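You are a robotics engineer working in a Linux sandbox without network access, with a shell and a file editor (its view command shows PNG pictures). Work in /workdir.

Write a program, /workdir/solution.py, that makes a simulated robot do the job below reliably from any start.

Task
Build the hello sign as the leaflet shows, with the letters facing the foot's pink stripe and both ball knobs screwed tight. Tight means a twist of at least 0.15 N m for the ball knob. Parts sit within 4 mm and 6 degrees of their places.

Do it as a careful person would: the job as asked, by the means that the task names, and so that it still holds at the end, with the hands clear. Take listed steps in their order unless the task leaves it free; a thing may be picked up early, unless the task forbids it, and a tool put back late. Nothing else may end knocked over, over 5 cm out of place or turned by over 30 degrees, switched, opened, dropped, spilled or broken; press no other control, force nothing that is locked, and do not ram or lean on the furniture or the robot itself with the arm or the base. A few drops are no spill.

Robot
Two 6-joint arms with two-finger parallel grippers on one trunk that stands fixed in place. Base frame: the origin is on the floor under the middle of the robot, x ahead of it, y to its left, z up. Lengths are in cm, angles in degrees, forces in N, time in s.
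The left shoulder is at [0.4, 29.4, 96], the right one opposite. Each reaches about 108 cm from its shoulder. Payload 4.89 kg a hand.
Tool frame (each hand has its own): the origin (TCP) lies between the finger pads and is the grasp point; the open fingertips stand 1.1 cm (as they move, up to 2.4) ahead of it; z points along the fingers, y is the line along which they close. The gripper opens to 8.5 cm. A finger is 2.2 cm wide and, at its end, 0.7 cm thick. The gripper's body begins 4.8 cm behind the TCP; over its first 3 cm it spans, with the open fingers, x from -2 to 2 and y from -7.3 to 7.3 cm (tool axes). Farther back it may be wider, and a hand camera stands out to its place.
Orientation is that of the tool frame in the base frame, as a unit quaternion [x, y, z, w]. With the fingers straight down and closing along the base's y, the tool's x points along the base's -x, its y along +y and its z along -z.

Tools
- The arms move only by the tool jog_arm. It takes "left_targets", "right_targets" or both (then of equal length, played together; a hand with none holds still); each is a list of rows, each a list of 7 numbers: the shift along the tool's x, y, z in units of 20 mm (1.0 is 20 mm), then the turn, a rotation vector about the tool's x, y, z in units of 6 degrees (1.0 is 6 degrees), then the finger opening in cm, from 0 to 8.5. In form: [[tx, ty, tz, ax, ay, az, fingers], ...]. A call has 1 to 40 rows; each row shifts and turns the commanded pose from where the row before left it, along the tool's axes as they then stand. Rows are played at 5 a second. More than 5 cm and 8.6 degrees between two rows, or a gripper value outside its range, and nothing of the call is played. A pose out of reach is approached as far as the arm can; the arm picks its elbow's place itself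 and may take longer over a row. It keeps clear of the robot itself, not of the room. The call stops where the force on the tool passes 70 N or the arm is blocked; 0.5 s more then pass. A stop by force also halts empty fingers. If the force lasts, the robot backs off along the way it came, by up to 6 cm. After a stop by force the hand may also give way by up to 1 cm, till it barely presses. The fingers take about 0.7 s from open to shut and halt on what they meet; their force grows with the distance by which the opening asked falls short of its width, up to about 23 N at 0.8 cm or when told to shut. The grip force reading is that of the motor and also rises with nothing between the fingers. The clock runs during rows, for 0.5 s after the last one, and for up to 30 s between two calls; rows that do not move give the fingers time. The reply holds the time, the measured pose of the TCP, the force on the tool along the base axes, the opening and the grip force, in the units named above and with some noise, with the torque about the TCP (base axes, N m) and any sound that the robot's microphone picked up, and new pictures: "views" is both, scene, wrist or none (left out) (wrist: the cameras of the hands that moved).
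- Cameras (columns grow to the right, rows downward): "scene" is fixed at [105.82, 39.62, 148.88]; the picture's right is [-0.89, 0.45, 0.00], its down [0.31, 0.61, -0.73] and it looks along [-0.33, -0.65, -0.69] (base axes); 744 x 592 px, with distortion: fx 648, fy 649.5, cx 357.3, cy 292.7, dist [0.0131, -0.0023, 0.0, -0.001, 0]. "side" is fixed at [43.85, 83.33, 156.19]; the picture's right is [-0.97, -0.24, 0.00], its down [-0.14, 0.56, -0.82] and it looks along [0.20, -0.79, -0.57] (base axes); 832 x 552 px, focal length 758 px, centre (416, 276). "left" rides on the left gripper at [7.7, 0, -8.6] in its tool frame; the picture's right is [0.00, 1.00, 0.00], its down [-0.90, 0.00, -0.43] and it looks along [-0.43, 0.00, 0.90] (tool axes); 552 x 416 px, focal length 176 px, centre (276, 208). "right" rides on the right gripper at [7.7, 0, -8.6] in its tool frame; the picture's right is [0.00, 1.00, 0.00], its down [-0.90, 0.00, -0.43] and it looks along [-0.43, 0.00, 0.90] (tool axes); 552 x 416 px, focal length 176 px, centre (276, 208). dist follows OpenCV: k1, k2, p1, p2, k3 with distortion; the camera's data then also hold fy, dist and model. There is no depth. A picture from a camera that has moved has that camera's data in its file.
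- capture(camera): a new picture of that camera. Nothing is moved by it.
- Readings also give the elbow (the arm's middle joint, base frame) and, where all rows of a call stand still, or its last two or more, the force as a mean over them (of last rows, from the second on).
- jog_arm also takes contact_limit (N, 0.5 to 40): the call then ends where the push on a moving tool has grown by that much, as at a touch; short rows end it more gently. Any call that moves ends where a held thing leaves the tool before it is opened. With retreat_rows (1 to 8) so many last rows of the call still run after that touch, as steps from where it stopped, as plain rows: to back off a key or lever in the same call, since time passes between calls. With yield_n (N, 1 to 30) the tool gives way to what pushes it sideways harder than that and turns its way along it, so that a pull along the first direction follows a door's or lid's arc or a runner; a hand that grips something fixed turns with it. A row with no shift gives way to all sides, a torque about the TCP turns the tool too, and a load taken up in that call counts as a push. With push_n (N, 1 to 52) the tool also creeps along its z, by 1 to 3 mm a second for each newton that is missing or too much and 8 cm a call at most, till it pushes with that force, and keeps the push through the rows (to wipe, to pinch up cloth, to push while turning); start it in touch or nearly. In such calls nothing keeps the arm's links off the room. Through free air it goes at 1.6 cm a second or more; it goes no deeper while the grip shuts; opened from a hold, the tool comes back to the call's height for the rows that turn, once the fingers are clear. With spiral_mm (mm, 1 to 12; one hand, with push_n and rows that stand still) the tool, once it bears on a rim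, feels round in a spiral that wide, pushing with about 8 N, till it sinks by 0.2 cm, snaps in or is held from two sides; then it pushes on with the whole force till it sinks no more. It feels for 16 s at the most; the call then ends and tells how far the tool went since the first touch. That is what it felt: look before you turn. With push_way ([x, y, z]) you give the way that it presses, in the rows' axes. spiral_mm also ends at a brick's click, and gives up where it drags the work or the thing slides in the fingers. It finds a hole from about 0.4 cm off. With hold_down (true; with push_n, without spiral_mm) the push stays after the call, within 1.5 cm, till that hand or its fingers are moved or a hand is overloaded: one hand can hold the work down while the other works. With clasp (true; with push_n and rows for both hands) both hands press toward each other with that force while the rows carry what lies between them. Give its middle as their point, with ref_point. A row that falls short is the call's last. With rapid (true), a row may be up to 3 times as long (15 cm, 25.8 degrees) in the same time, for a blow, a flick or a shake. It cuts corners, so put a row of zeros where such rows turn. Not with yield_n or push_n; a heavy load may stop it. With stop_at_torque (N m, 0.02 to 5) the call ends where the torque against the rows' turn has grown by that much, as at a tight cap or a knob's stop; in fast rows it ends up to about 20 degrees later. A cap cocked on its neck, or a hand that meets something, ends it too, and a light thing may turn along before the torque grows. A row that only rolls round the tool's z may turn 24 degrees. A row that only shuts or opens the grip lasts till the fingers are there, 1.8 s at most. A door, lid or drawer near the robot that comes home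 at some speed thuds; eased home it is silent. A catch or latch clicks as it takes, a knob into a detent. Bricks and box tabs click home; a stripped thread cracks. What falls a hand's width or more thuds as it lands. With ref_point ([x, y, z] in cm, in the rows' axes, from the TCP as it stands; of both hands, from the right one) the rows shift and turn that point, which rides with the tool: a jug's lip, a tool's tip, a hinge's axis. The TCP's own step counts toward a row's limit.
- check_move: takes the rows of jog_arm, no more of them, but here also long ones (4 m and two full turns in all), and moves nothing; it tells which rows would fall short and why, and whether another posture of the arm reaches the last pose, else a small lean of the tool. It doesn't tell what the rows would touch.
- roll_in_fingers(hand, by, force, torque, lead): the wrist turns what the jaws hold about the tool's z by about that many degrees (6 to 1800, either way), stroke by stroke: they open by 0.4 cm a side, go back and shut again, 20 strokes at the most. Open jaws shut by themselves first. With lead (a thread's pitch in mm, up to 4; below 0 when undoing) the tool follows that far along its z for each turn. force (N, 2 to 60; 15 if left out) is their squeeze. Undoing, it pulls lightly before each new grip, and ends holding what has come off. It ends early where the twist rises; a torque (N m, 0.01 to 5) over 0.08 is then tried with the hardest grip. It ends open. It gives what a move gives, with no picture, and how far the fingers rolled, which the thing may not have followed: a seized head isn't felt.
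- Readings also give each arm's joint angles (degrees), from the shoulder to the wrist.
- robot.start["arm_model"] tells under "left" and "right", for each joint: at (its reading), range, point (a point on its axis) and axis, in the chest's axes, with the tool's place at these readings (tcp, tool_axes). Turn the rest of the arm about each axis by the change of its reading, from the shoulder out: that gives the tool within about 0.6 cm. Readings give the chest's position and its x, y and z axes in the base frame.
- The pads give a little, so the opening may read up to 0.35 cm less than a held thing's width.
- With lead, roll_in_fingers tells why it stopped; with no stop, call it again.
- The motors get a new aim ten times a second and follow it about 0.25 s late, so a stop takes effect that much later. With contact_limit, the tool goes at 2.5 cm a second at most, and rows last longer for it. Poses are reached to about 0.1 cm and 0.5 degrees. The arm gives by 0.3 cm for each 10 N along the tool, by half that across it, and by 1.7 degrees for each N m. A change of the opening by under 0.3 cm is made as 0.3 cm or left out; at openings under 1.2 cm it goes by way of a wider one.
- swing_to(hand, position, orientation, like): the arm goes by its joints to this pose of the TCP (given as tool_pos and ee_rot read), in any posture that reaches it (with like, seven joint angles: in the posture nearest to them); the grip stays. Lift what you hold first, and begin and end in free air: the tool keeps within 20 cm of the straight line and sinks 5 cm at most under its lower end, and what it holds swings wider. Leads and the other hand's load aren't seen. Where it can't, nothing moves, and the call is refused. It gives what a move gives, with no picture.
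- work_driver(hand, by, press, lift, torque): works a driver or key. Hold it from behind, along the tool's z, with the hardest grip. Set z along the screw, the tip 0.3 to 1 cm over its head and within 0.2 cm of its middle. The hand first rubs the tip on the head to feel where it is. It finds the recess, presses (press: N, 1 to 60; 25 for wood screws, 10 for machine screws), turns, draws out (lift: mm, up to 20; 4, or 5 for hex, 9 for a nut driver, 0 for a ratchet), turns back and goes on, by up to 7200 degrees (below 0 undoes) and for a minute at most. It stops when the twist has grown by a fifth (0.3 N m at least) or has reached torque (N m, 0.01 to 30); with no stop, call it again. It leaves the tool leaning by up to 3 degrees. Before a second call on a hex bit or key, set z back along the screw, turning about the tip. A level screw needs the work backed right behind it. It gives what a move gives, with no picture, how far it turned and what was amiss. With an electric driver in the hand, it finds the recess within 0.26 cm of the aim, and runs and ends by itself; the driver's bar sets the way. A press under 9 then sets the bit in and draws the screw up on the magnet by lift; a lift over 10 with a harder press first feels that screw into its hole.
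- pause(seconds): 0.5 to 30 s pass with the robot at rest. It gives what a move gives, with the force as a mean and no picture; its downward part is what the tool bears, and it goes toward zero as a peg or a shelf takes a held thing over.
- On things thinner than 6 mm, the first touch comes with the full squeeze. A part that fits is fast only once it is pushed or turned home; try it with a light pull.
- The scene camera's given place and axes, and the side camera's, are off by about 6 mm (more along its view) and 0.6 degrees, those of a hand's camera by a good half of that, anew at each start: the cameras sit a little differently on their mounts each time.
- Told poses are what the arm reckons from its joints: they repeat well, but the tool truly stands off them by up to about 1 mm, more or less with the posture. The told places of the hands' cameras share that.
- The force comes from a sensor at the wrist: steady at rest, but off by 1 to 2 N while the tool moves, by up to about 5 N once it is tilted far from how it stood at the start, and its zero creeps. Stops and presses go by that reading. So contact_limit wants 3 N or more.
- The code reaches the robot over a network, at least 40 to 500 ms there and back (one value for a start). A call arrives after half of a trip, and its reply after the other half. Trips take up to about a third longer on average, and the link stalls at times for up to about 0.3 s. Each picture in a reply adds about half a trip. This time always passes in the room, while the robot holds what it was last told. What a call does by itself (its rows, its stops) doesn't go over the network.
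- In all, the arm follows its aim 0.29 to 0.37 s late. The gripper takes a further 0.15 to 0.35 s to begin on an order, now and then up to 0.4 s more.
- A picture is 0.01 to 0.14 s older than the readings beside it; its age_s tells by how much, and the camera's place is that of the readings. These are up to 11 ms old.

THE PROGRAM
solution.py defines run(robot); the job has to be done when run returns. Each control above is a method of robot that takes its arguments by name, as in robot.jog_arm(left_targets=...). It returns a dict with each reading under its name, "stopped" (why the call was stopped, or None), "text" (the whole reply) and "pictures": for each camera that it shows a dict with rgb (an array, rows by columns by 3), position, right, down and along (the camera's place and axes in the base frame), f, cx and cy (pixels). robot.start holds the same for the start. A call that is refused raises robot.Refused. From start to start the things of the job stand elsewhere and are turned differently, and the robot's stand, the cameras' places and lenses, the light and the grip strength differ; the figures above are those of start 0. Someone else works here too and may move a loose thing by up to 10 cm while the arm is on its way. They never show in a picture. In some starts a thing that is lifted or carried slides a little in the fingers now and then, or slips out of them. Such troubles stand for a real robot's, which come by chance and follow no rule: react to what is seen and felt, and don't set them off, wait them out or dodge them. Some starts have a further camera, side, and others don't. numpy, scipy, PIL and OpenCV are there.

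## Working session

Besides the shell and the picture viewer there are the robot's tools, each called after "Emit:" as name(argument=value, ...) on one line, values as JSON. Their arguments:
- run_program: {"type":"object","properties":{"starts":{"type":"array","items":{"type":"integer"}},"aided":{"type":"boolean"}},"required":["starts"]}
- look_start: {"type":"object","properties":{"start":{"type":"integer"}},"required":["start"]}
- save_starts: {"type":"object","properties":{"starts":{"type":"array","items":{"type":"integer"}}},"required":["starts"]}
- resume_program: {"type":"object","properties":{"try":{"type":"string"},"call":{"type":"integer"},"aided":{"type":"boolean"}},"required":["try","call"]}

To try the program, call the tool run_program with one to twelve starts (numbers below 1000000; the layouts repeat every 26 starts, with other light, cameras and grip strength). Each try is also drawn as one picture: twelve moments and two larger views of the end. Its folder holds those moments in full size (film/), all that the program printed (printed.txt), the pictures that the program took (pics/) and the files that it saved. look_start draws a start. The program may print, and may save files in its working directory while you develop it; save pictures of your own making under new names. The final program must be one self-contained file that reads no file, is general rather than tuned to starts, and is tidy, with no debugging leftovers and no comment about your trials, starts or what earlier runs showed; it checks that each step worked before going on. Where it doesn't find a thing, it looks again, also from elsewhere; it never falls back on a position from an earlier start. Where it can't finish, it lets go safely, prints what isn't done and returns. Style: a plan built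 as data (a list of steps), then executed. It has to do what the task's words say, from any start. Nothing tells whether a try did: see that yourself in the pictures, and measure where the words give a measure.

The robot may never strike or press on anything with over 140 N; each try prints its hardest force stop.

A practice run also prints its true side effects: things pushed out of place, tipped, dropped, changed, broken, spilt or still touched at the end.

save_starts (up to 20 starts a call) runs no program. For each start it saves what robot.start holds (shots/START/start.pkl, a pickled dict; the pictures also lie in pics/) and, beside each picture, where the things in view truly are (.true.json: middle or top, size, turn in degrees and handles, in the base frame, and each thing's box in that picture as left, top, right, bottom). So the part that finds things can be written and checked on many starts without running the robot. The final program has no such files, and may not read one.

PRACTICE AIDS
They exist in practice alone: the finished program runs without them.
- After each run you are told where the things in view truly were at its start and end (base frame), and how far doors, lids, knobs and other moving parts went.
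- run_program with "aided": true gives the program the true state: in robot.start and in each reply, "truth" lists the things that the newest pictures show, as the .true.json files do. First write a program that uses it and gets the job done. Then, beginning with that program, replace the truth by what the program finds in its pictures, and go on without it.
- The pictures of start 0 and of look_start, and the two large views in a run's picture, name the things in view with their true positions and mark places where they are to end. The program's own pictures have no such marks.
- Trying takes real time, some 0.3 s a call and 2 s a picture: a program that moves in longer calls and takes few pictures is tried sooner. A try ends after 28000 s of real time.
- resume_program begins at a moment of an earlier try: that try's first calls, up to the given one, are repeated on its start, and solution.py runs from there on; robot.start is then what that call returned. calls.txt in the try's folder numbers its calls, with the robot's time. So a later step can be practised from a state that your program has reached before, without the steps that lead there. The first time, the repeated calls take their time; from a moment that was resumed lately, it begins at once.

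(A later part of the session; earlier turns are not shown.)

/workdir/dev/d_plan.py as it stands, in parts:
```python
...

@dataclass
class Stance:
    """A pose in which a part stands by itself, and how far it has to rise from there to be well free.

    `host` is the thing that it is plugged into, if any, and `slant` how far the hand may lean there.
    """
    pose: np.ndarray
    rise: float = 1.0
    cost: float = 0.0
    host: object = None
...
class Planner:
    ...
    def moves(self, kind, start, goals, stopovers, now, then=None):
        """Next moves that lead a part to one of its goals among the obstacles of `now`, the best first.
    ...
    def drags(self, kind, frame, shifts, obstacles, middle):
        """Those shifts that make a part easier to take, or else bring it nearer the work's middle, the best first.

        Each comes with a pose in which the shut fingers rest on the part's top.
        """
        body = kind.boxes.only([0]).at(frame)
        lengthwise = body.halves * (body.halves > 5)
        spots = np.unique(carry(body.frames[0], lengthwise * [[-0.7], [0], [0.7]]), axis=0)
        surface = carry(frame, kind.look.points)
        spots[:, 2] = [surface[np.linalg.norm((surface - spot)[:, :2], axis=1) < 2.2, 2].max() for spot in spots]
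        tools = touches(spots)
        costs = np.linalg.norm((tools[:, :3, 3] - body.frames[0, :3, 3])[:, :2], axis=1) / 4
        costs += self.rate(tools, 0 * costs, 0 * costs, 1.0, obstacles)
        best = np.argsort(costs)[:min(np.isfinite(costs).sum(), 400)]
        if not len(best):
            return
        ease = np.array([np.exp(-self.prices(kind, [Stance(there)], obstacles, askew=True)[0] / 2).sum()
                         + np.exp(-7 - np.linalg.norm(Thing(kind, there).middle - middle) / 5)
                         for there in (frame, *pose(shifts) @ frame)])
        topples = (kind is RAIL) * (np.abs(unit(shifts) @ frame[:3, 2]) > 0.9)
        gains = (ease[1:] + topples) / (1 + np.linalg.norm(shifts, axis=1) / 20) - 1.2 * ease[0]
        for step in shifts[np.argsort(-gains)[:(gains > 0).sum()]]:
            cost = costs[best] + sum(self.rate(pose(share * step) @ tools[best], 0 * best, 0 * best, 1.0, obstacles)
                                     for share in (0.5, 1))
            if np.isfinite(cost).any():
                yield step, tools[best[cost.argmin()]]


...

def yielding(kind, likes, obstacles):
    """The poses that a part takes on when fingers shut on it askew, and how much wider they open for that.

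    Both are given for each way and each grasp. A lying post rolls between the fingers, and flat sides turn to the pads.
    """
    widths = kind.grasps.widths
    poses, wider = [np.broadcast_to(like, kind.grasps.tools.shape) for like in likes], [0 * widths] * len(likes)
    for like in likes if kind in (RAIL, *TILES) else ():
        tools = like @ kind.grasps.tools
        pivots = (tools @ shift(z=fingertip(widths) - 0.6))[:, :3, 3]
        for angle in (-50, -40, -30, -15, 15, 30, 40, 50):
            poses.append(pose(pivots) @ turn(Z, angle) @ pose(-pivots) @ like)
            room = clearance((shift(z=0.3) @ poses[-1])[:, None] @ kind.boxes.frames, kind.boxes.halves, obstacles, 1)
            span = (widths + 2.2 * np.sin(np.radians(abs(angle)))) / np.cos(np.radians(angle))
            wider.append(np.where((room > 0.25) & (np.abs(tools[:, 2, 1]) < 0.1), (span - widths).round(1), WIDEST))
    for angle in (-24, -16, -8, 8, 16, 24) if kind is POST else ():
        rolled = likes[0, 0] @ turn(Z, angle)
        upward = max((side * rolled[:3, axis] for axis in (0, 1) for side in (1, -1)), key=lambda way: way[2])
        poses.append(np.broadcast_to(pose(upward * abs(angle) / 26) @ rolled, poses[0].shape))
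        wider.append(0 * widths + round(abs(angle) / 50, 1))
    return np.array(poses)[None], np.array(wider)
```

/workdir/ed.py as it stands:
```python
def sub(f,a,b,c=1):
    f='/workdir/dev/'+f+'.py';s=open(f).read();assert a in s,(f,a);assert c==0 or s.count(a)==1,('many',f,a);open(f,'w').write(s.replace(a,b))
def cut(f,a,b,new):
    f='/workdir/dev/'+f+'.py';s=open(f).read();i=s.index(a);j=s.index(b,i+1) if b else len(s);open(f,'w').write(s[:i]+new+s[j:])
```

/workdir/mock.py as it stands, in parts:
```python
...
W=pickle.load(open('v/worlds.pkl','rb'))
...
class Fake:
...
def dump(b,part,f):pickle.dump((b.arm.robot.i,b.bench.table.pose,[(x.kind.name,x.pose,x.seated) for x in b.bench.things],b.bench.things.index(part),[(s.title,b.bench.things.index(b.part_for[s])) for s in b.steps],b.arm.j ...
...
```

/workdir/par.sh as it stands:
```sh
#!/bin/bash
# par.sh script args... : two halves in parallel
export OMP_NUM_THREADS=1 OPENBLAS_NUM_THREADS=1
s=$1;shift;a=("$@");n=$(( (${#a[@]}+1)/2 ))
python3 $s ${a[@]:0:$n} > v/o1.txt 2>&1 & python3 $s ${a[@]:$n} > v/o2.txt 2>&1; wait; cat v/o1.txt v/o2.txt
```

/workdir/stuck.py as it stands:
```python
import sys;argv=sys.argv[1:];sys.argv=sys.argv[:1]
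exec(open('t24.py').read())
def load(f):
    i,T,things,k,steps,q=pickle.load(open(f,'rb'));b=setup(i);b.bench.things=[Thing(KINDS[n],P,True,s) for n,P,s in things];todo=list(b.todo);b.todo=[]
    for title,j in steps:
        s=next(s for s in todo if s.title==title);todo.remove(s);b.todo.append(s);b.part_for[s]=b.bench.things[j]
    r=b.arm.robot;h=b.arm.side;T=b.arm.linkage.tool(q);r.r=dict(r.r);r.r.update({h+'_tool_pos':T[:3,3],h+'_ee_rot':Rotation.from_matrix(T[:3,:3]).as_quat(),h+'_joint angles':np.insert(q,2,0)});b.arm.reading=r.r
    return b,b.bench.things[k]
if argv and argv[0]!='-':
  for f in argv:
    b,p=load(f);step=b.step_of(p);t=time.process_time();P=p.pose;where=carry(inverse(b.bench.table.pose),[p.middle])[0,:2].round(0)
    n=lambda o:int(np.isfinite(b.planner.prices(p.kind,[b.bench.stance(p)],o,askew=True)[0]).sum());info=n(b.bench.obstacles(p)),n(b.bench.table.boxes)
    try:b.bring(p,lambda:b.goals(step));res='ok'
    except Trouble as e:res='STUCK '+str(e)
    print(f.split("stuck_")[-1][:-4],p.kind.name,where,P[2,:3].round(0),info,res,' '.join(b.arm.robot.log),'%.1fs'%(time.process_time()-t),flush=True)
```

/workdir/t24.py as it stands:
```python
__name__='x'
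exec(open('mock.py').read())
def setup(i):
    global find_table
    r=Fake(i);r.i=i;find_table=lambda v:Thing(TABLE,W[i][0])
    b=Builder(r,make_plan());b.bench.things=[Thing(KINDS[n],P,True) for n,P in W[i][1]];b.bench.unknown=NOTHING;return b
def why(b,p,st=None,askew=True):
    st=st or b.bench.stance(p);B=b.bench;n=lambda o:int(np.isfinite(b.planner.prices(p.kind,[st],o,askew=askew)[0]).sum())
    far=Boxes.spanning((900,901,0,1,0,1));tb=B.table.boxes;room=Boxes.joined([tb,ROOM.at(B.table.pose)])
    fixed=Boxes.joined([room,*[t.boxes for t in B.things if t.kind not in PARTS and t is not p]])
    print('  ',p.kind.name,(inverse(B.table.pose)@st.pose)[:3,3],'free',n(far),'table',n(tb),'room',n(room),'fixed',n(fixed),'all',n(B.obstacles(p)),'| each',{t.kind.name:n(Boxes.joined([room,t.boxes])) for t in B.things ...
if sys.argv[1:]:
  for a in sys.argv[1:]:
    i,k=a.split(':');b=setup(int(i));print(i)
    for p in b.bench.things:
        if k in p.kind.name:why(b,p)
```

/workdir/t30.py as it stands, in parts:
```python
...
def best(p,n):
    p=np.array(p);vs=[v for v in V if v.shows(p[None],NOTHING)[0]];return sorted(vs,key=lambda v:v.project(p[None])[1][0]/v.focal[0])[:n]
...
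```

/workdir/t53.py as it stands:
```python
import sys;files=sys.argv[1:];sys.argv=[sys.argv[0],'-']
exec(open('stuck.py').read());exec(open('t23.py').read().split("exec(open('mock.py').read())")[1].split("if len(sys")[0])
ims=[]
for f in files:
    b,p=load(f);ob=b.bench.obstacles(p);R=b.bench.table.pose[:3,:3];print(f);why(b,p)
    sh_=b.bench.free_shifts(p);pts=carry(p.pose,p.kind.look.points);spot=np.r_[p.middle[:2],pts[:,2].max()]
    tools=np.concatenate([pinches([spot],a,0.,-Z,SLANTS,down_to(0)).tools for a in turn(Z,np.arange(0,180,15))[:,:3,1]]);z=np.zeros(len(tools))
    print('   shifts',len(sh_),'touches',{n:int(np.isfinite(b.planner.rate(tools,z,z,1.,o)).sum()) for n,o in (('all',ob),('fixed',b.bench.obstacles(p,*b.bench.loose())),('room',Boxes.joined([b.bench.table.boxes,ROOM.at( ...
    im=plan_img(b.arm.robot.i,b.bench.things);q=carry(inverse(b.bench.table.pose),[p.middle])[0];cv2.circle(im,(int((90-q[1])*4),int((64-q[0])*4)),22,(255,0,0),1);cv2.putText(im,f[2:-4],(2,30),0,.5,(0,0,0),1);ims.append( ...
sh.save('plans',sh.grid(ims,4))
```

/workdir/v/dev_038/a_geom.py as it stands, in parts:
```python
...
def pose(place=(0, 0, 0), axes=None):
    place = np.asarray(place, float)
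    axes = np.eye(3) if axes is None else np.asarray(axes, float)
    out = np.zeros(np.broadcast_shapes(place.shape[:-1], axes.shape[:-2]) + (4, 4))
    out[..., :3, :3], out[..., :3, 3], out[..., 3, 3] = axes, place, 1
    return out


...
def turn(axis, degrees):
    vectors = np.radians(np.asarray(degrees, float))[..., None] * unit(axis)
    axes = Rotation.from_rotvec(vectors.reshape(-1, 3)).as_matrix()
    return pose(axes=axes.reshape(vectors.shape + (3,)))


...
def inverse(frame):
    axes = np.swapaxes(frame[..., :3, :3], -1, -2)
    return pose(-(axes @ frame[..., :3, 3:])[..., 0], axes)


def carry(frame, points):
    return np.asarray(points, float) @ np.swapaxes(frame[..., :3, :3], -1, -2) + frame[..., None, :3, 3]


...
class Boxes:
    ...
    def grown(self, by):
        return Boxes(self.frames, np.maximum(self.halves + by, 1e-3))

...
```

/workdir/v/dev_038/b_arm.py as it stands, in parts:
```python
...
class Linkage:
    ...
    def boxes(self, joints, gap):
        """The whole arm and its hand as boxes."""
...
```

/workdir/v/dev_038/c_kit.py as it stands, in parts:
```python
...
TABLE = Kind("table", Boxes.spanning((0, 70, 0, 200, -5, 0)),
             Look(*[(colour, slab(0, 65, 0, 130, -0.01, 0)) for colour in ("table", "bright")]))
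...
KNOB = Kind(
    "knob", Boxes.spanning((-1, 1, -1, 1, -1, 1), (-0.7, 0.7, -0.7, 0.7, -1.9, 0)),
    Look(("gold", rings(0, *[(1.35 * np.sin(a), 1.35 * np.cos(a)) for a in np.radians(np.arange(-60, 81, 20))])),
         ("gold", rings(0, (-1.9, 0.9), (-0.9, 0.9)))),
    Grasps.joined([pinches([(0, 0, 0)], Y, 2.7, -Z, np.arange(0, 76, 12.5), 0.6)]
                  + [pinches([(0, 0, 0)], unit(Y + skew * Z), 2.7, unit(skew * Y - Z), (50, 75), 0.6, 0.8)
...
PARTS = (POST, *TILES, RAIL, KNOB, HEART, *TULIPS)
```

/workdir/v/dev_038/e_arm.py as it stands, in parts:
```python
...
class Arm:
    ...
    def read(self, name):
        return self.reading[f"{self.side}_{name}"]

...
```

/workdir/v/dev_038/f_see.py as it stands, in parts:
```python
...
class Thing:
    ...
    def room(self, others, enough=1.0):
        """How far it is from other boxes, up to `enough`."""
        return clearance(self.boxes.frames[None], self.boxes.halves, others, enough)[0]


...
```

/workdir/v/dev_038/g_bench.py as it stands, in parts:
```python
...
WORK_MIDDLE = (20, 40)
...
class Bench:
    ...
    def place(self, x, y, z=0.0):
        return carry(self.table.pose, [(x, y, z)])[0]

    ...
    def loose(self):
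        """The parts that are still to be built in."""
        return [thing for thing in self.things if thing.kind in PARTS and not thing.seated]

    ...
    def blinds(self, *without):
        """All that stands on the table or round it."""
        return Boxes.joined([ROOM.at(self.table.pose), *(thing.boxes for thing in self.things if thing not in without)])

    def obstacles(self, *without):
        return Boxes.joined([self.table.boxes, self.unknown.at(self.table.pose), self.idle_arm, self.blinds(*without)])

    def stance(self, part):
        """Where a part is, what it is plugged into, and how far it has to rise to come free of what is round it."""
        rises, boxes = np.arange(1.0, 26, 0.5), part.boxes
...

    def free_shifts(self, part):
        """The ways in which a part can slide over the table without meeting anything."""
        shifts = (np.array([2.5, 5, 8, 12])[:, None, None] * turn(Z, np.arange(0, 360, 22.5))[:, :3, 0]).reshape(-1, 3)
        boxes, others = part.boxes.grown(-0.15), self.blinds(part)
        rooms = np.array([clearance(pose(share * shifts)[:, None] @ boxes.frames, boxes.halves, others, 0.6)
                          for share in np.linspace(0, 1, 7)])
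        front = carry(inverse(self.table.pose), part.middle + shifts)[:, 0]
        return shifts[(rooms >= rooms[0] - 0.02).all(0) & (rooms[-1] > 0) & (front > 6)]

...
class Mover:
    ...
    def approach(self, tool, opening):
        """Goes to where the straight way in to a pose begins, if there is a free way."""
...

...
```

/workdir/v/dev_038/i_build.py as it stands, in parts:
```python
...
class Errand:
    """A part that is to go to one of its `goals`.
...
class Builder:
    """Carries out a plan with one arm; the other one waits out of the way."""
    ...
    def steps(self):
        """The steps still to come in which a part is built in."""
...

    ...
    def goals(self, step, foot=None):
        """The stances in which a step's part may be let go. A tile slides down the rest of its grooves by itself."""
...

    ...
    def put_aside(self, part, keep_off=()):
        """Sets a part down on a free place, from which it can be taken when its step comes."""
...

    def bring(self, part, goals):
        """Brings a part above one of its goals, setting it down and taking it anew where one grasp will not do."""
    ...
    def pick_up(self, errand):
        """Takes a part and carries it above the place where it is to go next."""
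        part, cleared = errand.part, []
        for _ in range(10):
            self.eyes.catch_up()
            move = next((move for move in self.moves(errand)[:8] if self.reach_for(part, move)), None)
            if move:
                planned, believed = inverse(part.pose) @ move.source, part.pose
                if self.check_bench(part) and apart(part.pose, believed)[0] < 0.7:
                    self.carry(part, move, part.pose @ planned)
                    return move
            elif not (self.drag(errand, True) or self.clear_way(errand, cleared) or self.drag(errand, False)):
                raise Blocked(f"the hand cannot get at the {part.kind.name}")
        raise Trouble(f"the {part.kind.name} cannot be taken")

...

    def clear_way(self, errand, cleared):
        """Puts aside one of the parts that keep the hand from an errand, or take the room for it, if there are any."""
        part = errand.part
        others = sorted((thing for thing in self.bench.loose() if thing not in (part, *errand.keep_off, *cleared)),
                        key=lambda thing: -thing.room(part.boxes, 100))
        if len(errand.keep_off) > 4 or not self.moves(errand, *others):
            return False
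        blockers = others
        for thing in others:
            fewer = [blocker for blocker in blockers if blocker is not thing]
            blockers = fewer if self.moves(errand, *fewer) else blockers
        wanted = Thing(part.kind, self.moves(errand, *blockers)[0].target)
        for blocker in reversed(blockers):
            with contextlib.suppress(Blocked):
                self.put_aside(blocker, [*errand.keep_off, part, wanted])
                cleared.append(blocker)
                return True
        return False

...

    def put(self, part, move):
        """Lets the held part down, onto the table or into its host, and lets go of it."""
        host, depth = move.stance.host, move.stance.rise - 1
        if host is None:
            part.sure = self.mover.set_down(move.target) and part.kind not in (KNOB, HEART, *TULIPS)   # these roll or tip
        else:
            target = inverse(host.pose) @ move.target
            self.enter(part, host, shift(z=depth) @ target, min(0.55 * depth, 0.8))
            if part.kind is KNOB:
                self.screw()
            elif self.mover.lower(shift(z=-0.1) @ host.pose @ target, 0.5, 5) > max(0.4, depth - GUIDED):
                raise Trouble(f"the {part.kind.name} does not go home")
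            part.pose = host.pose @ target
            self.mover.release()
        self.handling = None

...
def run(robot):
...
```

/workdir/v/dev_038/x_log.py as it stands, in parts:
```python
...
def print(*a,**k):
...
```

```bash
cd /workdir && sed -i 's/tools=np.concatenate(\[pinches.*\]);z=/tools=touches([spot]);z=/' t53.py && python3 t53.py v/hard/stuck_{13_30,14_3,15_28,16_25,16_44,17_3,1_41,1_42,38_10,3_39,7_31,9_45}.pkl | cut -c1-200
```

```text
v/hard/stuck_13_30.pkl
   knob [50.7  31.85  1.35] free 39 table 10 room 9 fixed 0 all 0 | each {'post': 2, 'rail': 2, 'letter L': 2, 'letter E': 2, 'letter H': 2, 'leaflet': 0}
   shifts 33 touches {'all': 0, 'fixed': 0, 'room': 324, 'table': 381} drags []
v/hard/stuck_14_3.pkl
   letter H [35.21 68.21  0.8 ] free 0 table 0 room 0 fixed 0 all 0 | each {}
   shifts 22 touches {'all': 0, 'fixed': 0, 'room': 11, 'table': 11} drags []
v/hard/stuck_15_28.pkl
   knob [44.6  55.    1.35] free 98 table 32 room 32 fixed 8 all 0 | each {'post': 3, 'rail': 9, 'letter L': 18, 'letter E': 3, 'letter H': 3, 'leaflet': 10}
   shifts 45 touches {'all': 0, 'fixed': 0, 'room': 422, 'table': 422} drags []
v/hard/stuck_16_25.pkl
   letter H [27.07 47.5   0.6 ] free 28 table 25 room 25 fixed 2 all 0 | each {'post': 6, 'foot': 2, 'letter O': 16, 'letter L': 13, 'letter E': 14}
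   shifts 21 touches {'all': 7, 'fixed': 7, 'room': 1660, 'table': 1660} drags []
v/hard/stuck_16_44.pkl
   heart [3.66 3.07 0.7 ] free 32 table 24 room 3 fixed 0 all 0 | each {'tulip block': 0, 'purple tulip': 0}
   shifts 0 touches {'all': 97, 'fixed': 201, 'room': 277, 'table': 2410} drags []
v/hard/stuck_17_3.pkl
   post [52.87 35.51  1.  ] free 20 table 0 room 0 fixed 0 all 0 | each {}
   shifts 32 touches {'all': 0, 'fixed': 0, 'room': 111, 'table': 111} drags []
v/hard/stuck_1_41.pkl
   red tulip [30.96 66.91  0.3 ] free 36 table 15 room 15 fixed 14 all 0 | each {'knob': 1, 'post': 0, 'heart': 1, 'rail': 0, 'letter E': 2, 'letter H': 0}
   shifts 35 touches {'all': 145, 'fixed': 145, 'room': 1266, 'table': 1266} drags [array([-2., -5.,  0.]), array([-0., -8.,  0.]), array([-0., -5.,  0.])]
v/hard/stuck_1_42.pkl
   red tulip [39.9  55.64  0.3 ] free 30 table 15 room 15 fixed 9 all 0 | each {'knob': 7, 'post': 6, 'heart': 3, 'foot': 9, 'rail': 1, 'yellow tulip': 7, 'letter O': 8, 'letter L': 6, 'letter E': 3, 
   shifts 29 touches {'all': 24, 'fixed': 24, 'room': 1517, 'table': 1517} drags [array([-1., -2.,  0.])]
v/hard/stuck_38_10.pkl
   knob [20.64  0.5   1.35] free 68 table 65 room 2 fixed 2 all 0 | each {'red tulip': 0, 'purple tulip': 0, 'letter H': 0, 'post': 0, 'rail': 0}
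   shifts 36 touches {'all': 0, 'fixed': 20, 'room': 55, 'table': 1768} drags []
v/hard/stuck_3_39.pkl
   purple tulip [ 3.43 34.99  0.3 ] free 40 table 25 room 18 fixed 0 all 0 | each {'tulip block': 0}
   shifts 0 touches {'all': 943, 'fixed': 943, 'room': 1864, 'table': 2411} drags []
v/hard/stuck_7_31.pkl
   heart [30.49 42.36  0.7 ] free 44 table 17 room 16 fixed 0 all 0 | each {'knob': 8, 'post': 0, 'foot': 0, 'rail': 6, 'letter O': 4, 'letter L': 3, 'letter E': 5, 'letter H': 5}
   shifts 28 touches {'all': 11, 'fixed': 11, 'room': 1242, 'table': 1263} drags []
v/hard/stuck_9_45.pkl
   purple tulip [ 7.81 34.91  0.3 ] free 43 table 25 room 18 fixed 0 all 0 | each {'knob': 12, 'rail': 12, 'tulip block': 0}
   shifts 0 touches {'all': 952, 'fixed': 952, 'room': 1820, 'table': 2402} drags []
```

View /workdir/v/plans.png

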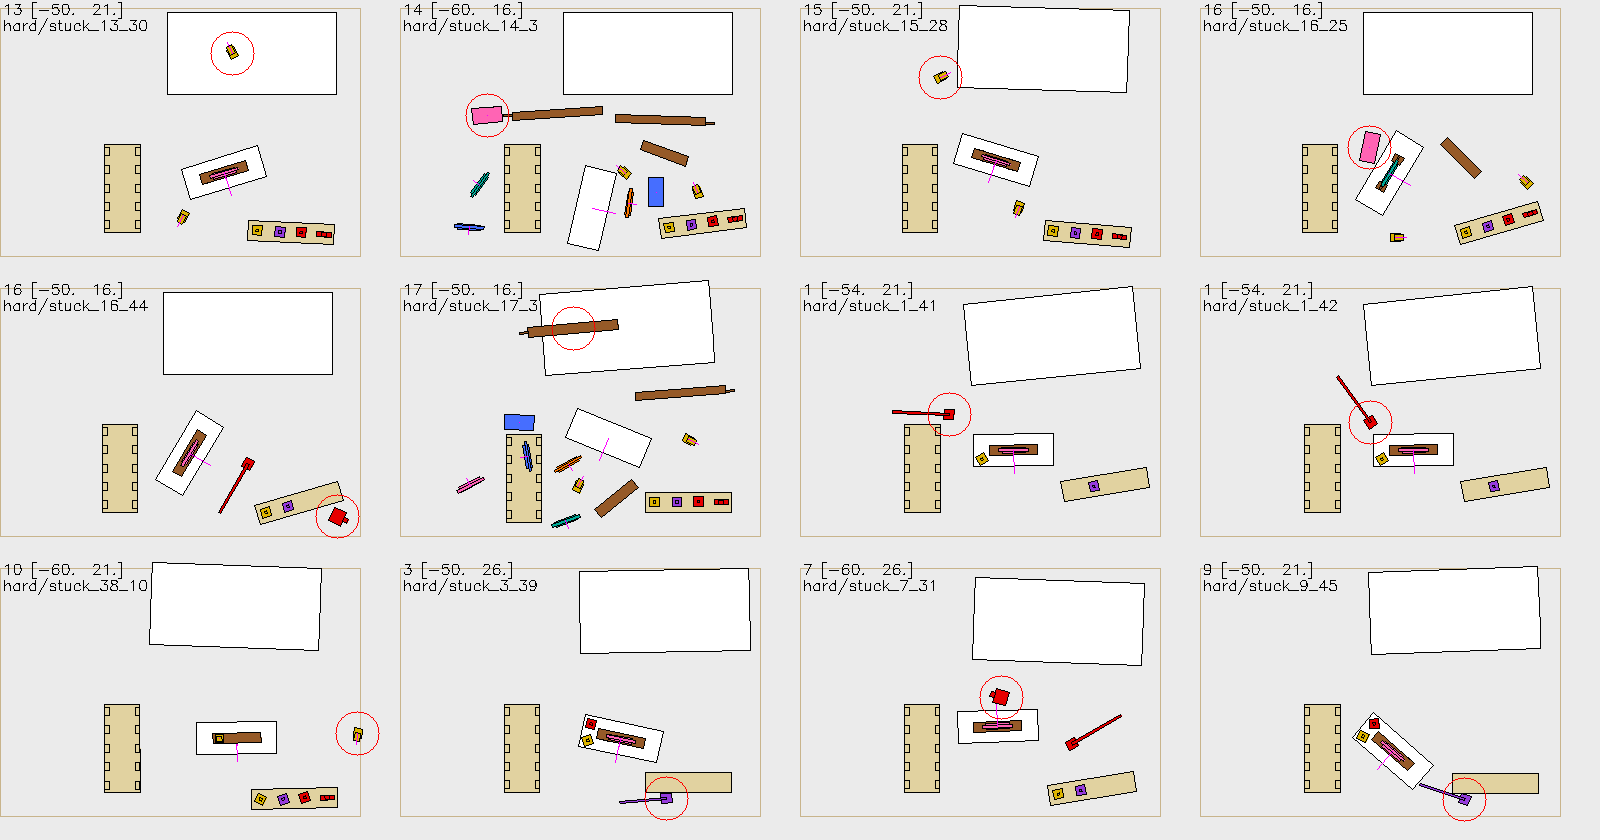

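```bash
cd /workdir && python3 - <<'E'
from ed import *
sub('d_plan','''                yield step, tools[best[cost.argmin()]]''','''                yield Drag(tools[best[cost.argmin()]], step, pose(step) @ frame)''')
sub('d_plan','''        """Those shifts that make a part easier to take, or else bring it nearer the work's middle, the best first.

        Each comes with a pose in which the shut fingers rest on the part's top.
        """
''','''        """Drags that make a part easier to take, or else bring it nearer the work's middle, the best first."""
''')
sub('d_plan','''def yielding(''','''@dataclass
class Drag:
    """Sliding a part by a step, with the shut fingers resting on its top."""
    tool: np.ndarray
    step: np.ndarray
    target: np.ndarray


def yielding(''')
sub('g_bench','''    def free_shifts(self, part):
        """The ways in which a part can slide over the table without meeting anything."""''','''    def free_shifts(self, part, *without):
        """The ways in which a part can slide over the table without meeting anything or nearing the edge."""''')
sub('g_bench','''part.boxes.grown(-0.15), self.blinds(part)
''','''part.boxes.grown(-0.15), self.blinds(part, *without)
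''')
sub('g_bench','''        front = carry(inverse(self.table.pose), part.middle + shifts)[:, 0]
        return shifts[(rooms >= rooms[0] - 0.02).all(0) & (rooms[-1] > 0) & (front > 6)]''','''        inward = shifts @ self.table.pose[:3, 0]
        spare = (part.middle - self.table.pose[:3, 3]) @ self.table.pose[:3, 0] - 6
        return shifts[(rooms >= rooms[0] - 0.02).all(0) & (rooms[-1] > 0) & (inward > -max(spare, 0.5))]''')
sub('g_bench','''shifts = (np.array([2.5, 5, 8, 12])[:, None, None] * turn(Z, np.arange(0, 360, 22.5))[:, :3, 0]).reshape(-1, 3)''','''ways = (self.table.pose @ turn(Z, np.arange(0, 360, 22.5)))[:, :3, 0]
        shifts = np.vstack([length * ways for length in (2.5, 5, 8, 12)])''')
sub('i_build','''            elif not (self.drag(errand, True) or self.clear_way(errand, cleared) or self.drag(errand, False)):
''','''            elif not (self.drag(errand, True) or self.clear_way(errand, cleared, self.moves)
                      or self.drag(errand, False) or self.clear_way(errand, cleared, self.drags)):
''')
cut('i_build','    def clear_way(','    def put(self','''    def clear_way(self, errand, cleared, options):
        """Puts aside one of the parts that leave an errand no options, if there are any."""
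        part = errand.part
        others = sorted((thing for thing in self.bench.loose() if thing not in (part, *errand.keep_off, *cleared)),
                        key=lambda thing: -thing.room(part.boxes, 100))
        if len(errand.keep_off) > 4 or not options(errand, *others):
            return False
        blockers = others
        for thing in others:
            fewer = [blocker for blocker in blockers if blocker is not thing]
            blockers = fewer if options(errand, *fewer) else blockers
        wanted = Thing(part.kind, options(errand, *blockers)[0].target)
        for blocker in reversed(blockers):
            with contextlib.suppress(Blocked):
                self.put_aside(blocker, [*errand.keep_off, part, wanted])
                cleared.append(blocker)
                return True
        return False

    def drags(self, errand, *without):
        """The best drags for an errand's part; as they would be without some other parts."""
        part = errand.part
        if part.kind not in PARTS or self.bench.stance(part).host:
            return []
        drags = self.planner.drags(part.kind, part.pose, self.bench.free_shifts(part, *without),
                                   self.bench.obstacles(part, *without), self.bench.place(*WORK_MIDDLE))
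        return list(itertools.islice(drags, 4))

    def drag(self, errand, all_the_way):
        """Slides a part with a fingertip to where it is easier to take; `all_the_way`, only to where it can be taken."""
        part, frame = errand.part, errand.part.pose
        for drag in self.drags(errand):
            part.pose = drag.target
            enough = not all_the_way or self.moves(errand)
            part.pose = frame
            if enough and self.mover.approach(drag.tool, 0):
                self.eyes.views, part.pose, part.sure = [], drag.target, False
                self.mover.drag(drag.tool, drag.step)
                return True
        return False

''')
E
cat > knobs.py <<'E'
# knob moved by R cm (env R, default 3) and +-70 deg, seen only when its step comes
import sys;argv=sys.argv[1:];sys.argv=sys.argv[:1]
__name__='x';exec(open('mock.py').read())
rng=np.random.default_rng(int(os.environ.get('S',0)));R=float(os.environ.get('R',3));N=int(os.environ.get('N',8))
class Done(Exception):pass
_bi=Builder.build_in
def bi(b,step):
    if step.kind is not KNOB:return _bi(b,step)
    r=b.arm.robot;out=[];snap=[(t,t.pose,t.sure,t.seated) for t in b.bench.things];rd=dict(r.r)
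    for s in b.steps[:2]:
        part=b.part_for[s];P=part.pose;res=''
        for a in np.arange(N)*360/N+rng.uniform(0,45):
            for t,p,su,se in snap:t.pose,t.sure,t.seated=p,su,se
            r.r=dict(rd);b.arm.reading=r.r;b.mover.part=None;r.log=[]
            Q=pose(P[:3,3]+R*turn(Z,a)[:3,0])@turn(Z,rng.choice([-70,70]))@pose(-P[:3,3])@P;t=carry(inverse(b.bench.table.pose),[Q[:3,3]])[0]
            if Thing(KNOB,Q).room(b.bench.blinds(part))<.3 or t[1]<0 or t[0]<1:res+='-';continue
            part.pose=Q
            if any(m.cost<1000 for m in b.moves(Errand(part,lambda:b.goals(s)))):res+='.';continue
            f=f'v/knob/stuck_{r.i}_k{len(out)}{int(a)}.pkl';dump(b,part,f)
            try:b.bring(part,lambda:b.goals(s));res+='D' if 'DRAG' in r.log else 'c';os.remove(f)
            except Trouble:res+='X'
        out.append((carry(inverse(b.bench.table.pose),[P[:3,3]])[0,:2].round(0),res))
    print(r.i,*[f'{p} {x}' for p,x in out],flush=True);raise Done
Builder.build_in=bi
os.makedirs('v/knob',exist_ok=True)
for i in map(int,argv):
    r=Fake(i);r.i=i;find_table=lambda v:Thing(TABLE,W[i][0])
    try:run(r)
    except Done:pass
E
./par.sh stuck.py v/hard/stuck_{16_44,38_10,3_39,9_45,16_25,7_31}.pkl | cut -c1-150; nohup ./par.sh knobs.py {0..25} > v/knobs.txt 2>&1 &
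```

```text
16_44 heart [5. 6.] [0. 1. 0.] (0, 24) STUCK the hand cannot get at the heart  0.6s
38_10 knob [21.  1.] [ 1. -0.  0.] (0, 65) ok red^ DRAG knob~ knob 11.5s
3_39 purple tulip [ 4. 23.] [-1.  0.  0.] (0, 25) ok DRAG purple 1.5s
9_45 purple tulip [ 4. 24.] [-1.  0.  0.] (0, 25) STUCK the hand cannot get at the purple tulip  0.9s
16_25 letter H [27. 48.] [ 0. -1.  0.] (0, 25) STUCK the hand cannot get at the letter H  1.5s
7_31 heart [30. 40.] [0. 1. 0.] (0, 17) STUCK the hand cannot get at the heart  0.9s
```

```bash
cd /workdir && python3 lg.py 38_24 96 200 | grep -v "follow<go\|capture" | cut -c1-175 | awk 'NR<=34 || /REFIT|FIND|PRINT|CARRY|lower/' | head -80
```

```text
== ns/038_start24
FIND 96 post 2 lead 9 like 182 0.93 [90.22 -6.37 75.2 ] [0.12 -0.06 -0. ] yaw -0 tilt 90/90
FIND 99 post 3 lead 14 like 253 0.92 [90.16 -6.36 75.2 ] [0.06 -0.05 -0. ] yaw -0 tilt 90/90
FIND 102 post 4 lead 26 like 362 0.91 [90.16 -6.36 75.2 ] [0.06 -0.06 -0. ] yaw -0 tilt 90/90
103 stay<grip<approach<reach_for 3 293.0 [79.16, -6.38, 83.44] [-0.7, -0.6, 0.8] 3.14
REFIT 107 check_bench post True like 137 0.88 moved 0.04 0.0 | [0.06 -0.06 -0. ] yaw -0 tilt 90/90 -> [0.05 -0.03 -0. ] yaw -0 tilt 90/90
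CARRY 107 post host cost 11.7 g 23 2.0 slants 30 60 wider 0.0 to [84.55 -16.06 74.6 ]
108 line<take<carry 3 {cl: 8} 306.4 [94.54, -6.38, 76.98] [-2.2, -0.1, 1.1] 3.14
109 stay<grip<take<carry 3 308.2 [94.54, -6.38, 76.98] [-2.7, 0.0, 1.8] 1.98
110 line<lift<carry 1 309.1 [94.55, -6.4, 77.9] [-1.8, 0.5, 0.2] 1.98
REFIT 115 sight post True like 117 0.77 moved 0.11 0.1 | [-0.06 0.02 0.01] yaw -0 tilt 0/0 -> [-0.02 0.01 0.09] yaw -0 tilt 0/0
REFIT 115 sight foot True like 488 0.86 moved 0.07 0.0 | [0.03 0.04 -0. ] yaw 0 tilt 0/0 -> [0.09 0.01 0. ] yaw 0 tilt 0/0
116 feel_in<enter<put<bring<build_in 2 320.7 [82.89, -16.0, 85.35] [-2.1, 0.5, 1.8] 1.98
117 line<lower<feel_in<enter<put 10 {cl: 3} 322.6 [82.81, -15.98, 84.63] [-2.0, -0.4, 1.2] 1.98 stopped in row 7 TOUCH
118 feel_in<enter<put<bring<build_in 3 324.0 [83.1, -16.06, 85.35] [-2.7, 0.7, 0.6] 1.98
119 line<lower<feel_in<enter<put 10 {cl: 3} 325.9 [83.09, -16.07, 84.83] [-2.6, 0.4, 2.1] 1.98 stopped in row 6 TOUCH
120 feel_in<enter<put<bring<build_in 3 327.2 [82.74, -16.02, 85.34] [-2.5, 0.4, 0.8] 1.98
121 line<lower<feel_in<enter<put 10 {cl: 3} 329.3 [82.66, -16.07, 84.59] [-1.3, 0.3, 1.2] 1.98 stopped in row 7 TOUCH
122 feel_in<enter<put<bring<build_in 3 330.7 [82.84, -16.09, 85.32] [-2.9, -0.4, 1.1] 1.98
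123 line<lower<feel_in<enter<put 10 {cl: 3} 332.7 [82.84, -16.09, 84.63] [-2.8, -0.2, 2.0] 1.98 stopped in row 7 TOUCH
124 feel_in<enter<put<bring<build_in 3 334.1 [82.84, -15.96, 85.39] [-3.3, -0.1, 1.5] 1.98
125 line<lower<feel_in<enter<put 10 {cl: 3} 336.2 [82.81, -15.91, 84.67] [-2.6, -0.2, 1.4] 1.98 stopped in row 7 TOUCH
126 feel_in<enter<put<bring<build_in 1 337.1 [82.85, -15.93, 85.3] [-2.9, 0.1, 0.3] 1.98
REFIT 128 sight post True like 115 0.79 moved 0.04 0.3 | [-0.02 -0.04 0.14] yaw 0 tilt 0/0 -> [-0.04 -0.03 0.12] yaw 0 tilt 0/0
REFIT 128 sight foot True like 463 0.86 moved 0.01 0.1 | [0.09 0.01 0. ] yaw 0 tilt 0/0 -> [0.08 0. 0. ] yaw 0 tilt 0/0
129 feel_in<enter<put<bring<build_in 2 338.8 [82.89, -16.04, 85.37] [-2.7, -0.1, 0.6] 1.98
130 line<lower<feel_in<enter<put 10 {cl: 3} 340.9 [82.87, -16.04, 84.64] [-3.1, -0.2, 1.3] 1.98 stopped in row 7 TOUCH
131 feel_in<enter<put<bring<build_in 3 342.3 [83.13, -16.06, 85.35] [-2.8, 0.1, 0.8] 1.98
132 line<lower<feel_in<enter<put 10 {cl: 3} 344.3 [82.99, -16.09, 84.79] [-2.8, 0.1, 1.7] 1.98 stopped in row 7 TOUCH
133 feel_in<enter<put<bring<build_in 3 345.7 [82.75, -16.0, 85.35] [-2.4, 0.4, 0.6] 1.98
134 line<lower<feel_in<enter<put 10 {cl: 3} 347.7 [82.65, -15.97, 84.7] [-1.8, -0.1, 1.4] 1.98 stopped in row 7 TOUCH
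135 feel_in<enter<put<bring<build_in 3 349.0 [82.87, -16.08, 85.38] [-3.1, -0.1, 0.8] 1.98
136 line<lower<feel_in<enter<put 10 {cl: 3} 351.3 [82.86, -16.11, 84.56] [-2.3, -1.0, 1.4] 1.98 stopped in row 8 TOUCH
137 feel_in<enter<put<bring<build_in 3 352.6 [82.84, -15.94, 85.43] [-2.1, 0.5, 1.2] 1.98
138 line<lower<feel_in<enter<put 10 {cl: 3} 354.6 [82.8, -15.95, 84.6] [-3.1, 0.1, 1.3] 1.98 stopped in row 7 TOUCH
140 line<lower<feel_in<enter<put 11 {cl: 3} 358.1 [83.01, -15.92, 84.82] [-2.7, 0.5, 1.7] 1.98 stopped in row 7 TOUCH
142 line<lower<feel_in<enter<put 10 {cl: 3} 361.6 [82.74, -16.17, 84.71] [-2.9, 0.7, 1.2] 1.98 stopped in row 8 TOUCH
144 line<lower<feel_in<enter<put 10 {cl: 3} 365.0 [82.81, -15.88, 84.71] [-2.8, -0.7, 1.3] 1.98 stopped in row 7 TOUCH
146 line<lower<feel_in<enter<put 10 {cl: 3} 368.4 [82.94, -16.19, 84.75] [-3.2, 0.6, 2.7] 1.98 stopped in row 7 TOUCH
148 line<lower<feel_in<enter<put 10 {cl: 3} 371.7 [82.86, -16.2, 84.7] [-2.5, 0.3, 0.9] 1.98 stopped in row 6 TOUCH
150 line<lower<feel_in<enter<put 10 {cl: 3} 375.2 [82.85, -15.89, 84.69] [-2.7, -0.5, 1.6] 1.98 stopped in row 7 TOUCH
152 line<lower<feel_in<enter<put 10 {cl: 3} 378.4 [83.27, -16.1, 84.85] [-2.9, -0.1, 2.2] 1.98 stopped in row 6 TOUCH
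154 line<lower<feel_in<enter<put 10 {cl: 3} 381.7 [82.53, -15.81, 84.83] [-1.8, 0.0, 2.3] 1.98 stopped in row 6 TOUCH
156 line<lower<feel_in<enter<put 9 {cl: 3} 385.0 [83.0, -16.42, 84.83] [-2.5, 0.0, 2.4] 1.98 stopped in row 6 TOUCH
158 line<lower<feel_in<enter<put 10 {cl: 3} 388.2 [82.9, -15.61, 84.86] [-2.8, 0.0, 1.4] 1.98 stopped in row 6 TOUCH
160 line<lower<feel_in<enter<put 9 {cl: 3} 391.5 [82.63, -16.35, 84.82] [-2.1, 0.5, 2.9] 1.98 stopped in row 6 TOUCH
162 line<lower<feel_in<enter<put 10 {cl: 3} 394.7 [83.2, -15.9, 84.86] [-2.3, -0.2, 2.2] 1.98 stopped in row 6 TOUCH
164 line<lower<feel_in<enter<put 10 {cl: 3} 398.0 [82.5, -15.94, 84.81] [-1.5, 0.0, 2.4] 1.98 stopped in row 6 TOUCH
166 line<lower<feel_in<enter<put 10 {cl: 3} 401.4 [83.19, -16.27, 84.85] [-2.4, 0.3, 2.2] 1.98 stopped in row 7 TOUCH
168 line<lower<feel_in<enter<put 10 {cl: 3} 404.7 [82.64, -15.7, 84.85] [-1.8, 0.1, 2.0] 1.98 stopped in row 7 TOUCH
170 line<lower<feel_in<enter<put 10 {cl: 3} 408.1 [82.85, -16.48, 84.83] [-2.4, -0.4, 1.8] 1.98 stopped in row 7 TOUCH
172 line<lower<feel_in<enter<put 10 {cl: 3} 411.6 [83.1, -15.68, 84.84] [-2.3, -0.3, 1.8] 1.98 stopped in row 7 TOUCH
174 line<lower<feel_in<enter<put 10 {cl: 3} 415.1 [82.46, -16.24, 84.83] [-2.6, 0.2, 2.3] 1.98 stopped in row 7 TOUCH
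PRINT 175 plug in the left post: the post does not find its way in.
181 line<lower<set_down<put<free_hand 4 {cl: 3.5} 430.7 [94.8, -6.31, 77.0] [-2.3, 0.5, 0.8] 1.98 stopped in row 4 TOUCH
FIND 187 post 2 lead 2 like 174 0.86 [90.41 -6.31 75.2 ] [2.31 -0.01 -0. ] yaw 0 tilt 90/90
FIND 190 post 3 lead 2 like 225 0.88 [90.39 -6.31 75.2 ] [2.29 -0.01 -0. ] yaw 0 tilt 90/90
FIND 192 post 4 lead 2 like 271 0.89 [90.37 -6.31 75.2 ] [0.07 -0.01 -0. ] yaw 0 tilt 90/90
FIND 195 post 5 lead 15 like 380 0.89 [90.38 -6.3 75.2 ] [0.08 -0.01 -0. ] yaw 0 tilt 90/90
REFIT 200 check_bench post True like 163 0.93 moved 0.04 0.2 | [0.08 -0.01 -0. ] yaw 0 tilt 90/90 -> [0.09 0. -0. ] yaw 0 tilt 90/90
CARRY 200 post host cost 12.0 g 24 2.0 slants 30 60 wider 0.0 to [84.61 -16.1 74.6 ]
```

```bash
cd /workdir && python3 lg.py 38_21 310 445 | grep "FIND\|REFIT\|DOUBT\|STEP\|CARRY" | cut -c1-150 | head -60
```

```text
REFIT 310 confirm rail True like 108 0.83 moved 0.12 0.8 | [-0.16 -0.01 -0. ] yaw 1 tilt 0/0 -> [-0.19 -0.07 -0.1 ] yaw 0 tilt 0/0
STEP 310 screw on the left knob t 724.8 cpu 75
DOUBT 316 ['knob']
REFIT 316 check_bench knob False like 47 -0.06 moved 0.00 0.0 | [-2.94 1.33 -0.02] yaw 79 tilt 75/75 -> [-2.94 1.33 -0.02] yaw 79 tilt 75/75
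FIND 319 knob 3 lead 19 like 81 0.96 [93.72 29.3 75.35] [-0.26 0.01 -0.02] yaw -104 tilt 75/75
FIND 332 knob 2 lead 1 like 46 0.92 [93.55 29.01 75.35] [-0.09 0.12 0.08] yaw 84 tilt 75/76
FIND 336 knob 3 lead 20 like 91 0.97 [93.75 29.29 75.35] [-0.24 -0. 0.08] yaw -104 tilt 75/76
FIND 347 knob 2 lead 8 like 41 0.95 [93.56 29.35 75.35] [-0.44 0.08 0.08] yaw -109 tilt 75/76
FIND 352 knob 3 lead 25 like 83 0.97 [93.68 29.29 75.35] [-0.31 0. 0.08] yaw -105 tilt 75/76
FIND 367 knob 2 lead 7 like 51 0.94 [93.72 29.23 75.35] [-0.17 -0.05 0.08] yaw -105 tilt 75/76
FIND 370 knob 3 lead 22 like 93 0.95 [93.79 29.33 75.35] [-0.1 0.05 0.08] yaw -104 tilt 75/76
FIND 383 knob 2 lead 5 like 46 0.95 [93.55 29.36 75.35] [-0.35 0.08 0.08] yaw -107 tilt 75/76
FIND 389 knob 3 lead 20 like 87 0.96 [93.68 29.22 75.35] [-0.2 -0.07 0.08] yaw -104 tilt 75/76
FIND 403 knob 2 lead 2 like 17 0.94 [93.64 29.23 75.35] [-0.28 -0.01 0.08] yaw -118 tilt 75/76
FIND 408 knob 3 lead 7 like 52 0.98 [93.77 29.36 75.35] [-0.12 0.07 0.08] yaw -104 tilt 75/76
FIND 411 knob 4 lead 17 like 93 0.98 [93.75 29.33 75.35] [-0.14 0.04 0.08] yaw -104 tilt 75/76
FIND 426 knob 2 lead 2 like 50 0.92 [91.82 28.56 75.35] [-0.15 0.2 0.08] yaw 71 tilt 75/76
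FIND 430 knob 3 lead 10 like 90 0.95 [91.9 28.84 75.35] [-0.22 -0.03 0.08] yaw -85 tilt 75/76
FIND 435 knob 4 lead 17 like 126 0.96 [91.92 28.87 75.35] [-0.2 0.01 0.08] yaw -85 tilt 75/76
REFIT 442 check_bench knob True like 48 0.98 moved 0.06 0.5 | [-0.2 0.01 0.08] yaw -85 tilt 75/76 -> [-0.26 0.02 0.08] yaw -85 tilt 75/76
CARRY 442 knob table cost 27.4 g 67 3.3 slants 33 13 wider 0.0 to [70.29 37.71 75.35]
```

```bash
cd /workdir && python3 lg.py 38_21 312 442 | grep "drag\|PRINT" | cut -c1-150 | head -48; python3 lg.py 38_24 200 232 | grep "REFIT\|lower" | cut -c1-175
```

```text
320 stay<grip<approach<drag<pick_up 3 754.5 [92.82, 25.03, 83.61] [0.6, -2.0, 0.8] 0.0
321 follow<go<travel<approach<drag 4 756.4 [92.19, 25.81, 87.89] [1.2, -2.0, 0.9] 0.0
322 follow<go<travel<approach<drag 17 760.8 [93.16, 33.28, 93.42] [0.7, -1.7, 0.3] 0.0
323 follow<go<travel<approach<drag 12 764.1 [93.55, 28.62, 83.62] [0.7, -1.5, 0.4] 0.0
324 line<drag<drag<pick_up<bring 2 {cl: 8} 766.7 [93.77, 29.69, 79.98] [0.7, -1.4, 0.6] 0.0
325 line<drag<drag<pick_up<bring 10 {cl: 3} 769.4 [93.84, 29.65, 79.22] [0.7, -1.7, 1.5] 0.0 stopped in row 9 (left hand): the force on the tool chang
326 line<drag<drag<pick_up<bring 20 {'push_n': 7, 'push_way': [0.2572877072230242, 7.791935346913859e-05, 0.9663348434370427]} 774.5 [86.59, 26.66, 76
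327 line<lift<drag<drag<pick_up 1 775.7 [86.43, 26.62, 77.16] [0.6, -1.5, 0.1] 0.0
328 line<drag<drag<pick_up<bring 2 777.2 [86.24, 26.02, 79.35] [0.5, -1.5, -0.1] 0.0
337 stay<grip<approach<drag<pick_up 3 805.0 [85.57, 30.34, 80.45] [0.9, -2.4, 0.0] 0.0
338 follow<go<travel<approach<drag 5 807.1 [89.15, 28.81, 83.88] [0.9, -2.1, 0.0] 0.0
339 follow<go<travel<approach<drag 4 808.9 [91.54, 28.03, 83.16] [1.6, -2.2, 0.0] 0.0
340 line<drag<drag<pick_up<bring 2 {cl: 8} 811.5 [93.58, 29.15, 80.11] [1.3, -2.7, 0.3] 0.0
341 line<drag<drag<pick_up<bring 10 {cl: 3} 814.2 [93.55, 29.15, 79.2] [1.6, -2.4, 1.3] 0.0 stopped in row 9 (left hand): the force on the tool change
342 line<drag<drag<pick_up<bring 21 {'push_n': 7, 'push_way': [-0.5037846610794529, 0.001391140275309899, 0.863828154200704]} 819.4 [85.61, 29.09, 76.
343 line<lift<drag<drag<pick_up 1 820.6 [85.43, 29.12, 77.12] [0.8, -2.4, 0.2] 0.0
344 line<drag<drag<pick_up<bring 2 822.0 [84.46, 28.5, 79.08] [1.5, -1.9, 0.2] 0.0
353 stay<grip<approach<drag<pick_up 3 852.1 [87.97, 32.89, 82.48] [1.7, -2.5, 0.9] 0.0
354 follow<go<travel<approach<drag 3 853.8 [88.07, 32.95, 84.25] [1.1, -2.5, -0.5] 0.0
355 follow<go<travel<approach<drag 6 856.0 [88.24, 36.47, 94.48] [1.0, -2.4, -0.7] 0.0
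356 follow<go<travel<approach<drag 38 864.6 [93.48, 28.61, 83.62] [0.4, -1.6, 0.1] 0.0
357 line<drag<drag<pick_up<bring 2 {cl: 8} 867.2 [93.86, 29.79, 80.05] [0.3, -1.6, 0.0] 0.0
358 line<drag<drag<pick_up<bring 10 {cl: 3} 869.6 [93.83, 29.7, 79.22] [0.3, -1.5, 0.9] 0.0 stopped in row 8 (left hand): the force on the tool change
359 line<drag<drag<pick_up<bring 31 {'push_n': 7, 'push_way': [-0.26397009374184965, 0.002436228861617651, 0.9645277882979074]} 876.8 [82.15, 29.5, 76
360 line<lift<drag<drag<pick_up 1 878.0 [81.94, 29.51, 77.09] [0.8, -1.4, -0.3] 0.0
361 line<drag<drag<pick_up<bring 2 879.5 [81.81, 28.99, 79.32] [0.8, -1.0, -0.3] 0.0
371 stay<grip<approach<drag<pick_up 3 913.7 [88.9, 25.85, 83.94] [-0.2, 0.5, 0.5] 0.0
372 follow<go<travel<approach<drag 6 916.0 [89.38, 27.86, 87.02] [0.0, -0.7, 0.1] 0.0
373 follow<go<travel<approach<drag 9 918.8 [89.87, 27.31, 87.01] [1.9, -2.1, 0.0] 0.0
374 follow<go<travel<approach<drag 4 920.6 [91.65, 28.14, 83.22] [1.7, -2.4, 0.3] 0.0
375 line<drag<drag<pick_up<bring 2 {cl: 8} 923.1 [93.56, 29.13, 80.03] [0.8, -2.0, 0.2] 0.0
376 line<drag<drag<pick_up<bring 10 {cl: 3} 925.8 [93.53, 29.17, 79.21] [1.9, -2.1, 1.1] 0.0 stopped in row 9 (left hand): the force on the tool chang
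377 line<drag<drag<pick_up<bring 20 {'push_n': 7, 'push_way': [-0.49752455677706997, -0.0032125218296362723, 0.8674439434956441]} 930.8 [85.68, 29.25,
378 line<lift<drag<drag<pick_up 1 932.1 [85.58, 29.28, 77.12] [1.3, -2.2, 0.1] 0.0
379 line<drag<drag<pick_up<bring 2 933.5 [84.57, 28.71, 79.11] [1.2, -1.7, -1.1] 0.0
390 stay<grip<approach<drag<pick_up 3 965.9 [87.58, 30.33, 80.44] [0.9, -2.1, -0.1] 0.0
391 follow<go<travel<approach<drag 7 968.4 [86.74, 27.85, 92.7] [1.0, -2.1, -0.2] 0.0
392 follow<go<travel<approach<drag 27 974.9 [89.09, 26.06, 89.78] [1.3, -1.4, 0.4] 0.0
393 follow<go<travel<approach<drag 15 978.9 [91.5, 27.98, 83.2] [0.9, -2.6, 0.3] 0.0
394 line<drag<drag<pick_up<bring 2 {cl: 8} 981.5 [93.53, 29.11, 80.1] [0.8, -2.1, 0.1] 0.0
395 line<drag<drag<pick_up<bring 10 {cl: 3} 984.2 [93.47, 29.06, 79.18] [1.9, -2.6, 1.1] 0.0 stopped in row 9 (left hand): the force on the tool chang
396 line<drag<drag<pick_up<bring 20 {'push_n': 7, 'push_way': [-0.500878249422836, -0.0037090533711573864, 0.8655098047845589]} 989.2 [85.68, 29.12, 7
397 line<lift<drag<drag<pick_up 1 990.4 [85.46, 29.13, 77.11] [1.5, -2.1, -0.1] 0.0
398 line<drag<drag<pick_up<bring 2 991.8 [84.5, 28.57, 79.08] [0.9, -2.5, -0.4] 0.0
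412 stay<grip<approach<drag<pick_up 3 1036.7 [88.2, 32.15, 81.42] [2.2, -2.7, 0.5] 0.0
413 follow<go<travel<approach<drag 4 1038.7 [88.34, 29.23, 83.61] [1.4, -1.4, -0.7] 0.0
414 follow<go<travel<approach<drag 14 1042.5 [94.97, 33.1, 92.59] [1.4, -1.8, 0.3] 0.0
415 follow<go<travel<approach<drag 23 1048.1 [93.59, 28.63, 83.65] [1.3, -1.6, 0.8] 0.0
REFIT 200 check_bench post True like 163 0.93 moved 0.04 0.2 | [0.08 -0.01 -0. ] yaw 0 tilt 90/90 -> [0.09 0. -0. ] yaw 0 tilt 90/90
REFIT 208 sight post True like 127 0.79 moved 0.04 0.5 | [0.07 -0.04 0.08] yaw 0 tilt 0/1 -> [0.13 -0.01 0.08] yaw 0 tilt 1/1
REFIT 208 sight foot True like 256 0.88 moved 0.08 0.0 | [0.08 0. 0. ] yaw 0 tilt 0/0 -> [0.02 0.05 0. ] yaw 0 tilt 0/0
210 line<lower<feel_in<enter<put 10 {cl: 3} 487.3 [82.88, -16.02, 84.03] [-2.0, 0.1, 0.7] 1.98
211 line<lower<put<bring<build_in 6 {cl: 5} 489.2 [82.87, -16.0, 81.46] [-2.0, -2.0, 4.8] 1.98
REFIT 220 check_bench post True like 153 0.83 moved 0.03 2.0 | [0.05 -0.05 -0.05] yaw 0 tilt 0/0 -> [0.06 -0.02 -0.05] yaw 2 tilt 0/0
REFIT 227 sight post True like 129 0.95 moved 0.22 0.5 | [-0.06 -0.06 0.01] yaw 0 tilt 0/0 -> [0.05 -0.07 0.01] yaw 0 tilt 0/0
REFIT 227 sight foot True like 403 0.76 moved 0.02 0.1 | [0.02 0.05 0. ] yaw 0 tilt 0/0 -> [0.04 0.05 0. ] yaw 0 tilt 0/0
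229 line<lower<feel_in<enter<put 10 {cl: 3} 523.9 [84.51, -16.03, 100.38] [-0.4, 0.0, -0.9] 2.4
230 line<lower<put<build_in<do 6 {cl: 5} 525.9 [84.55, -15.96, 97.8] [0.2, -0.1, 1.8] 2.4
```

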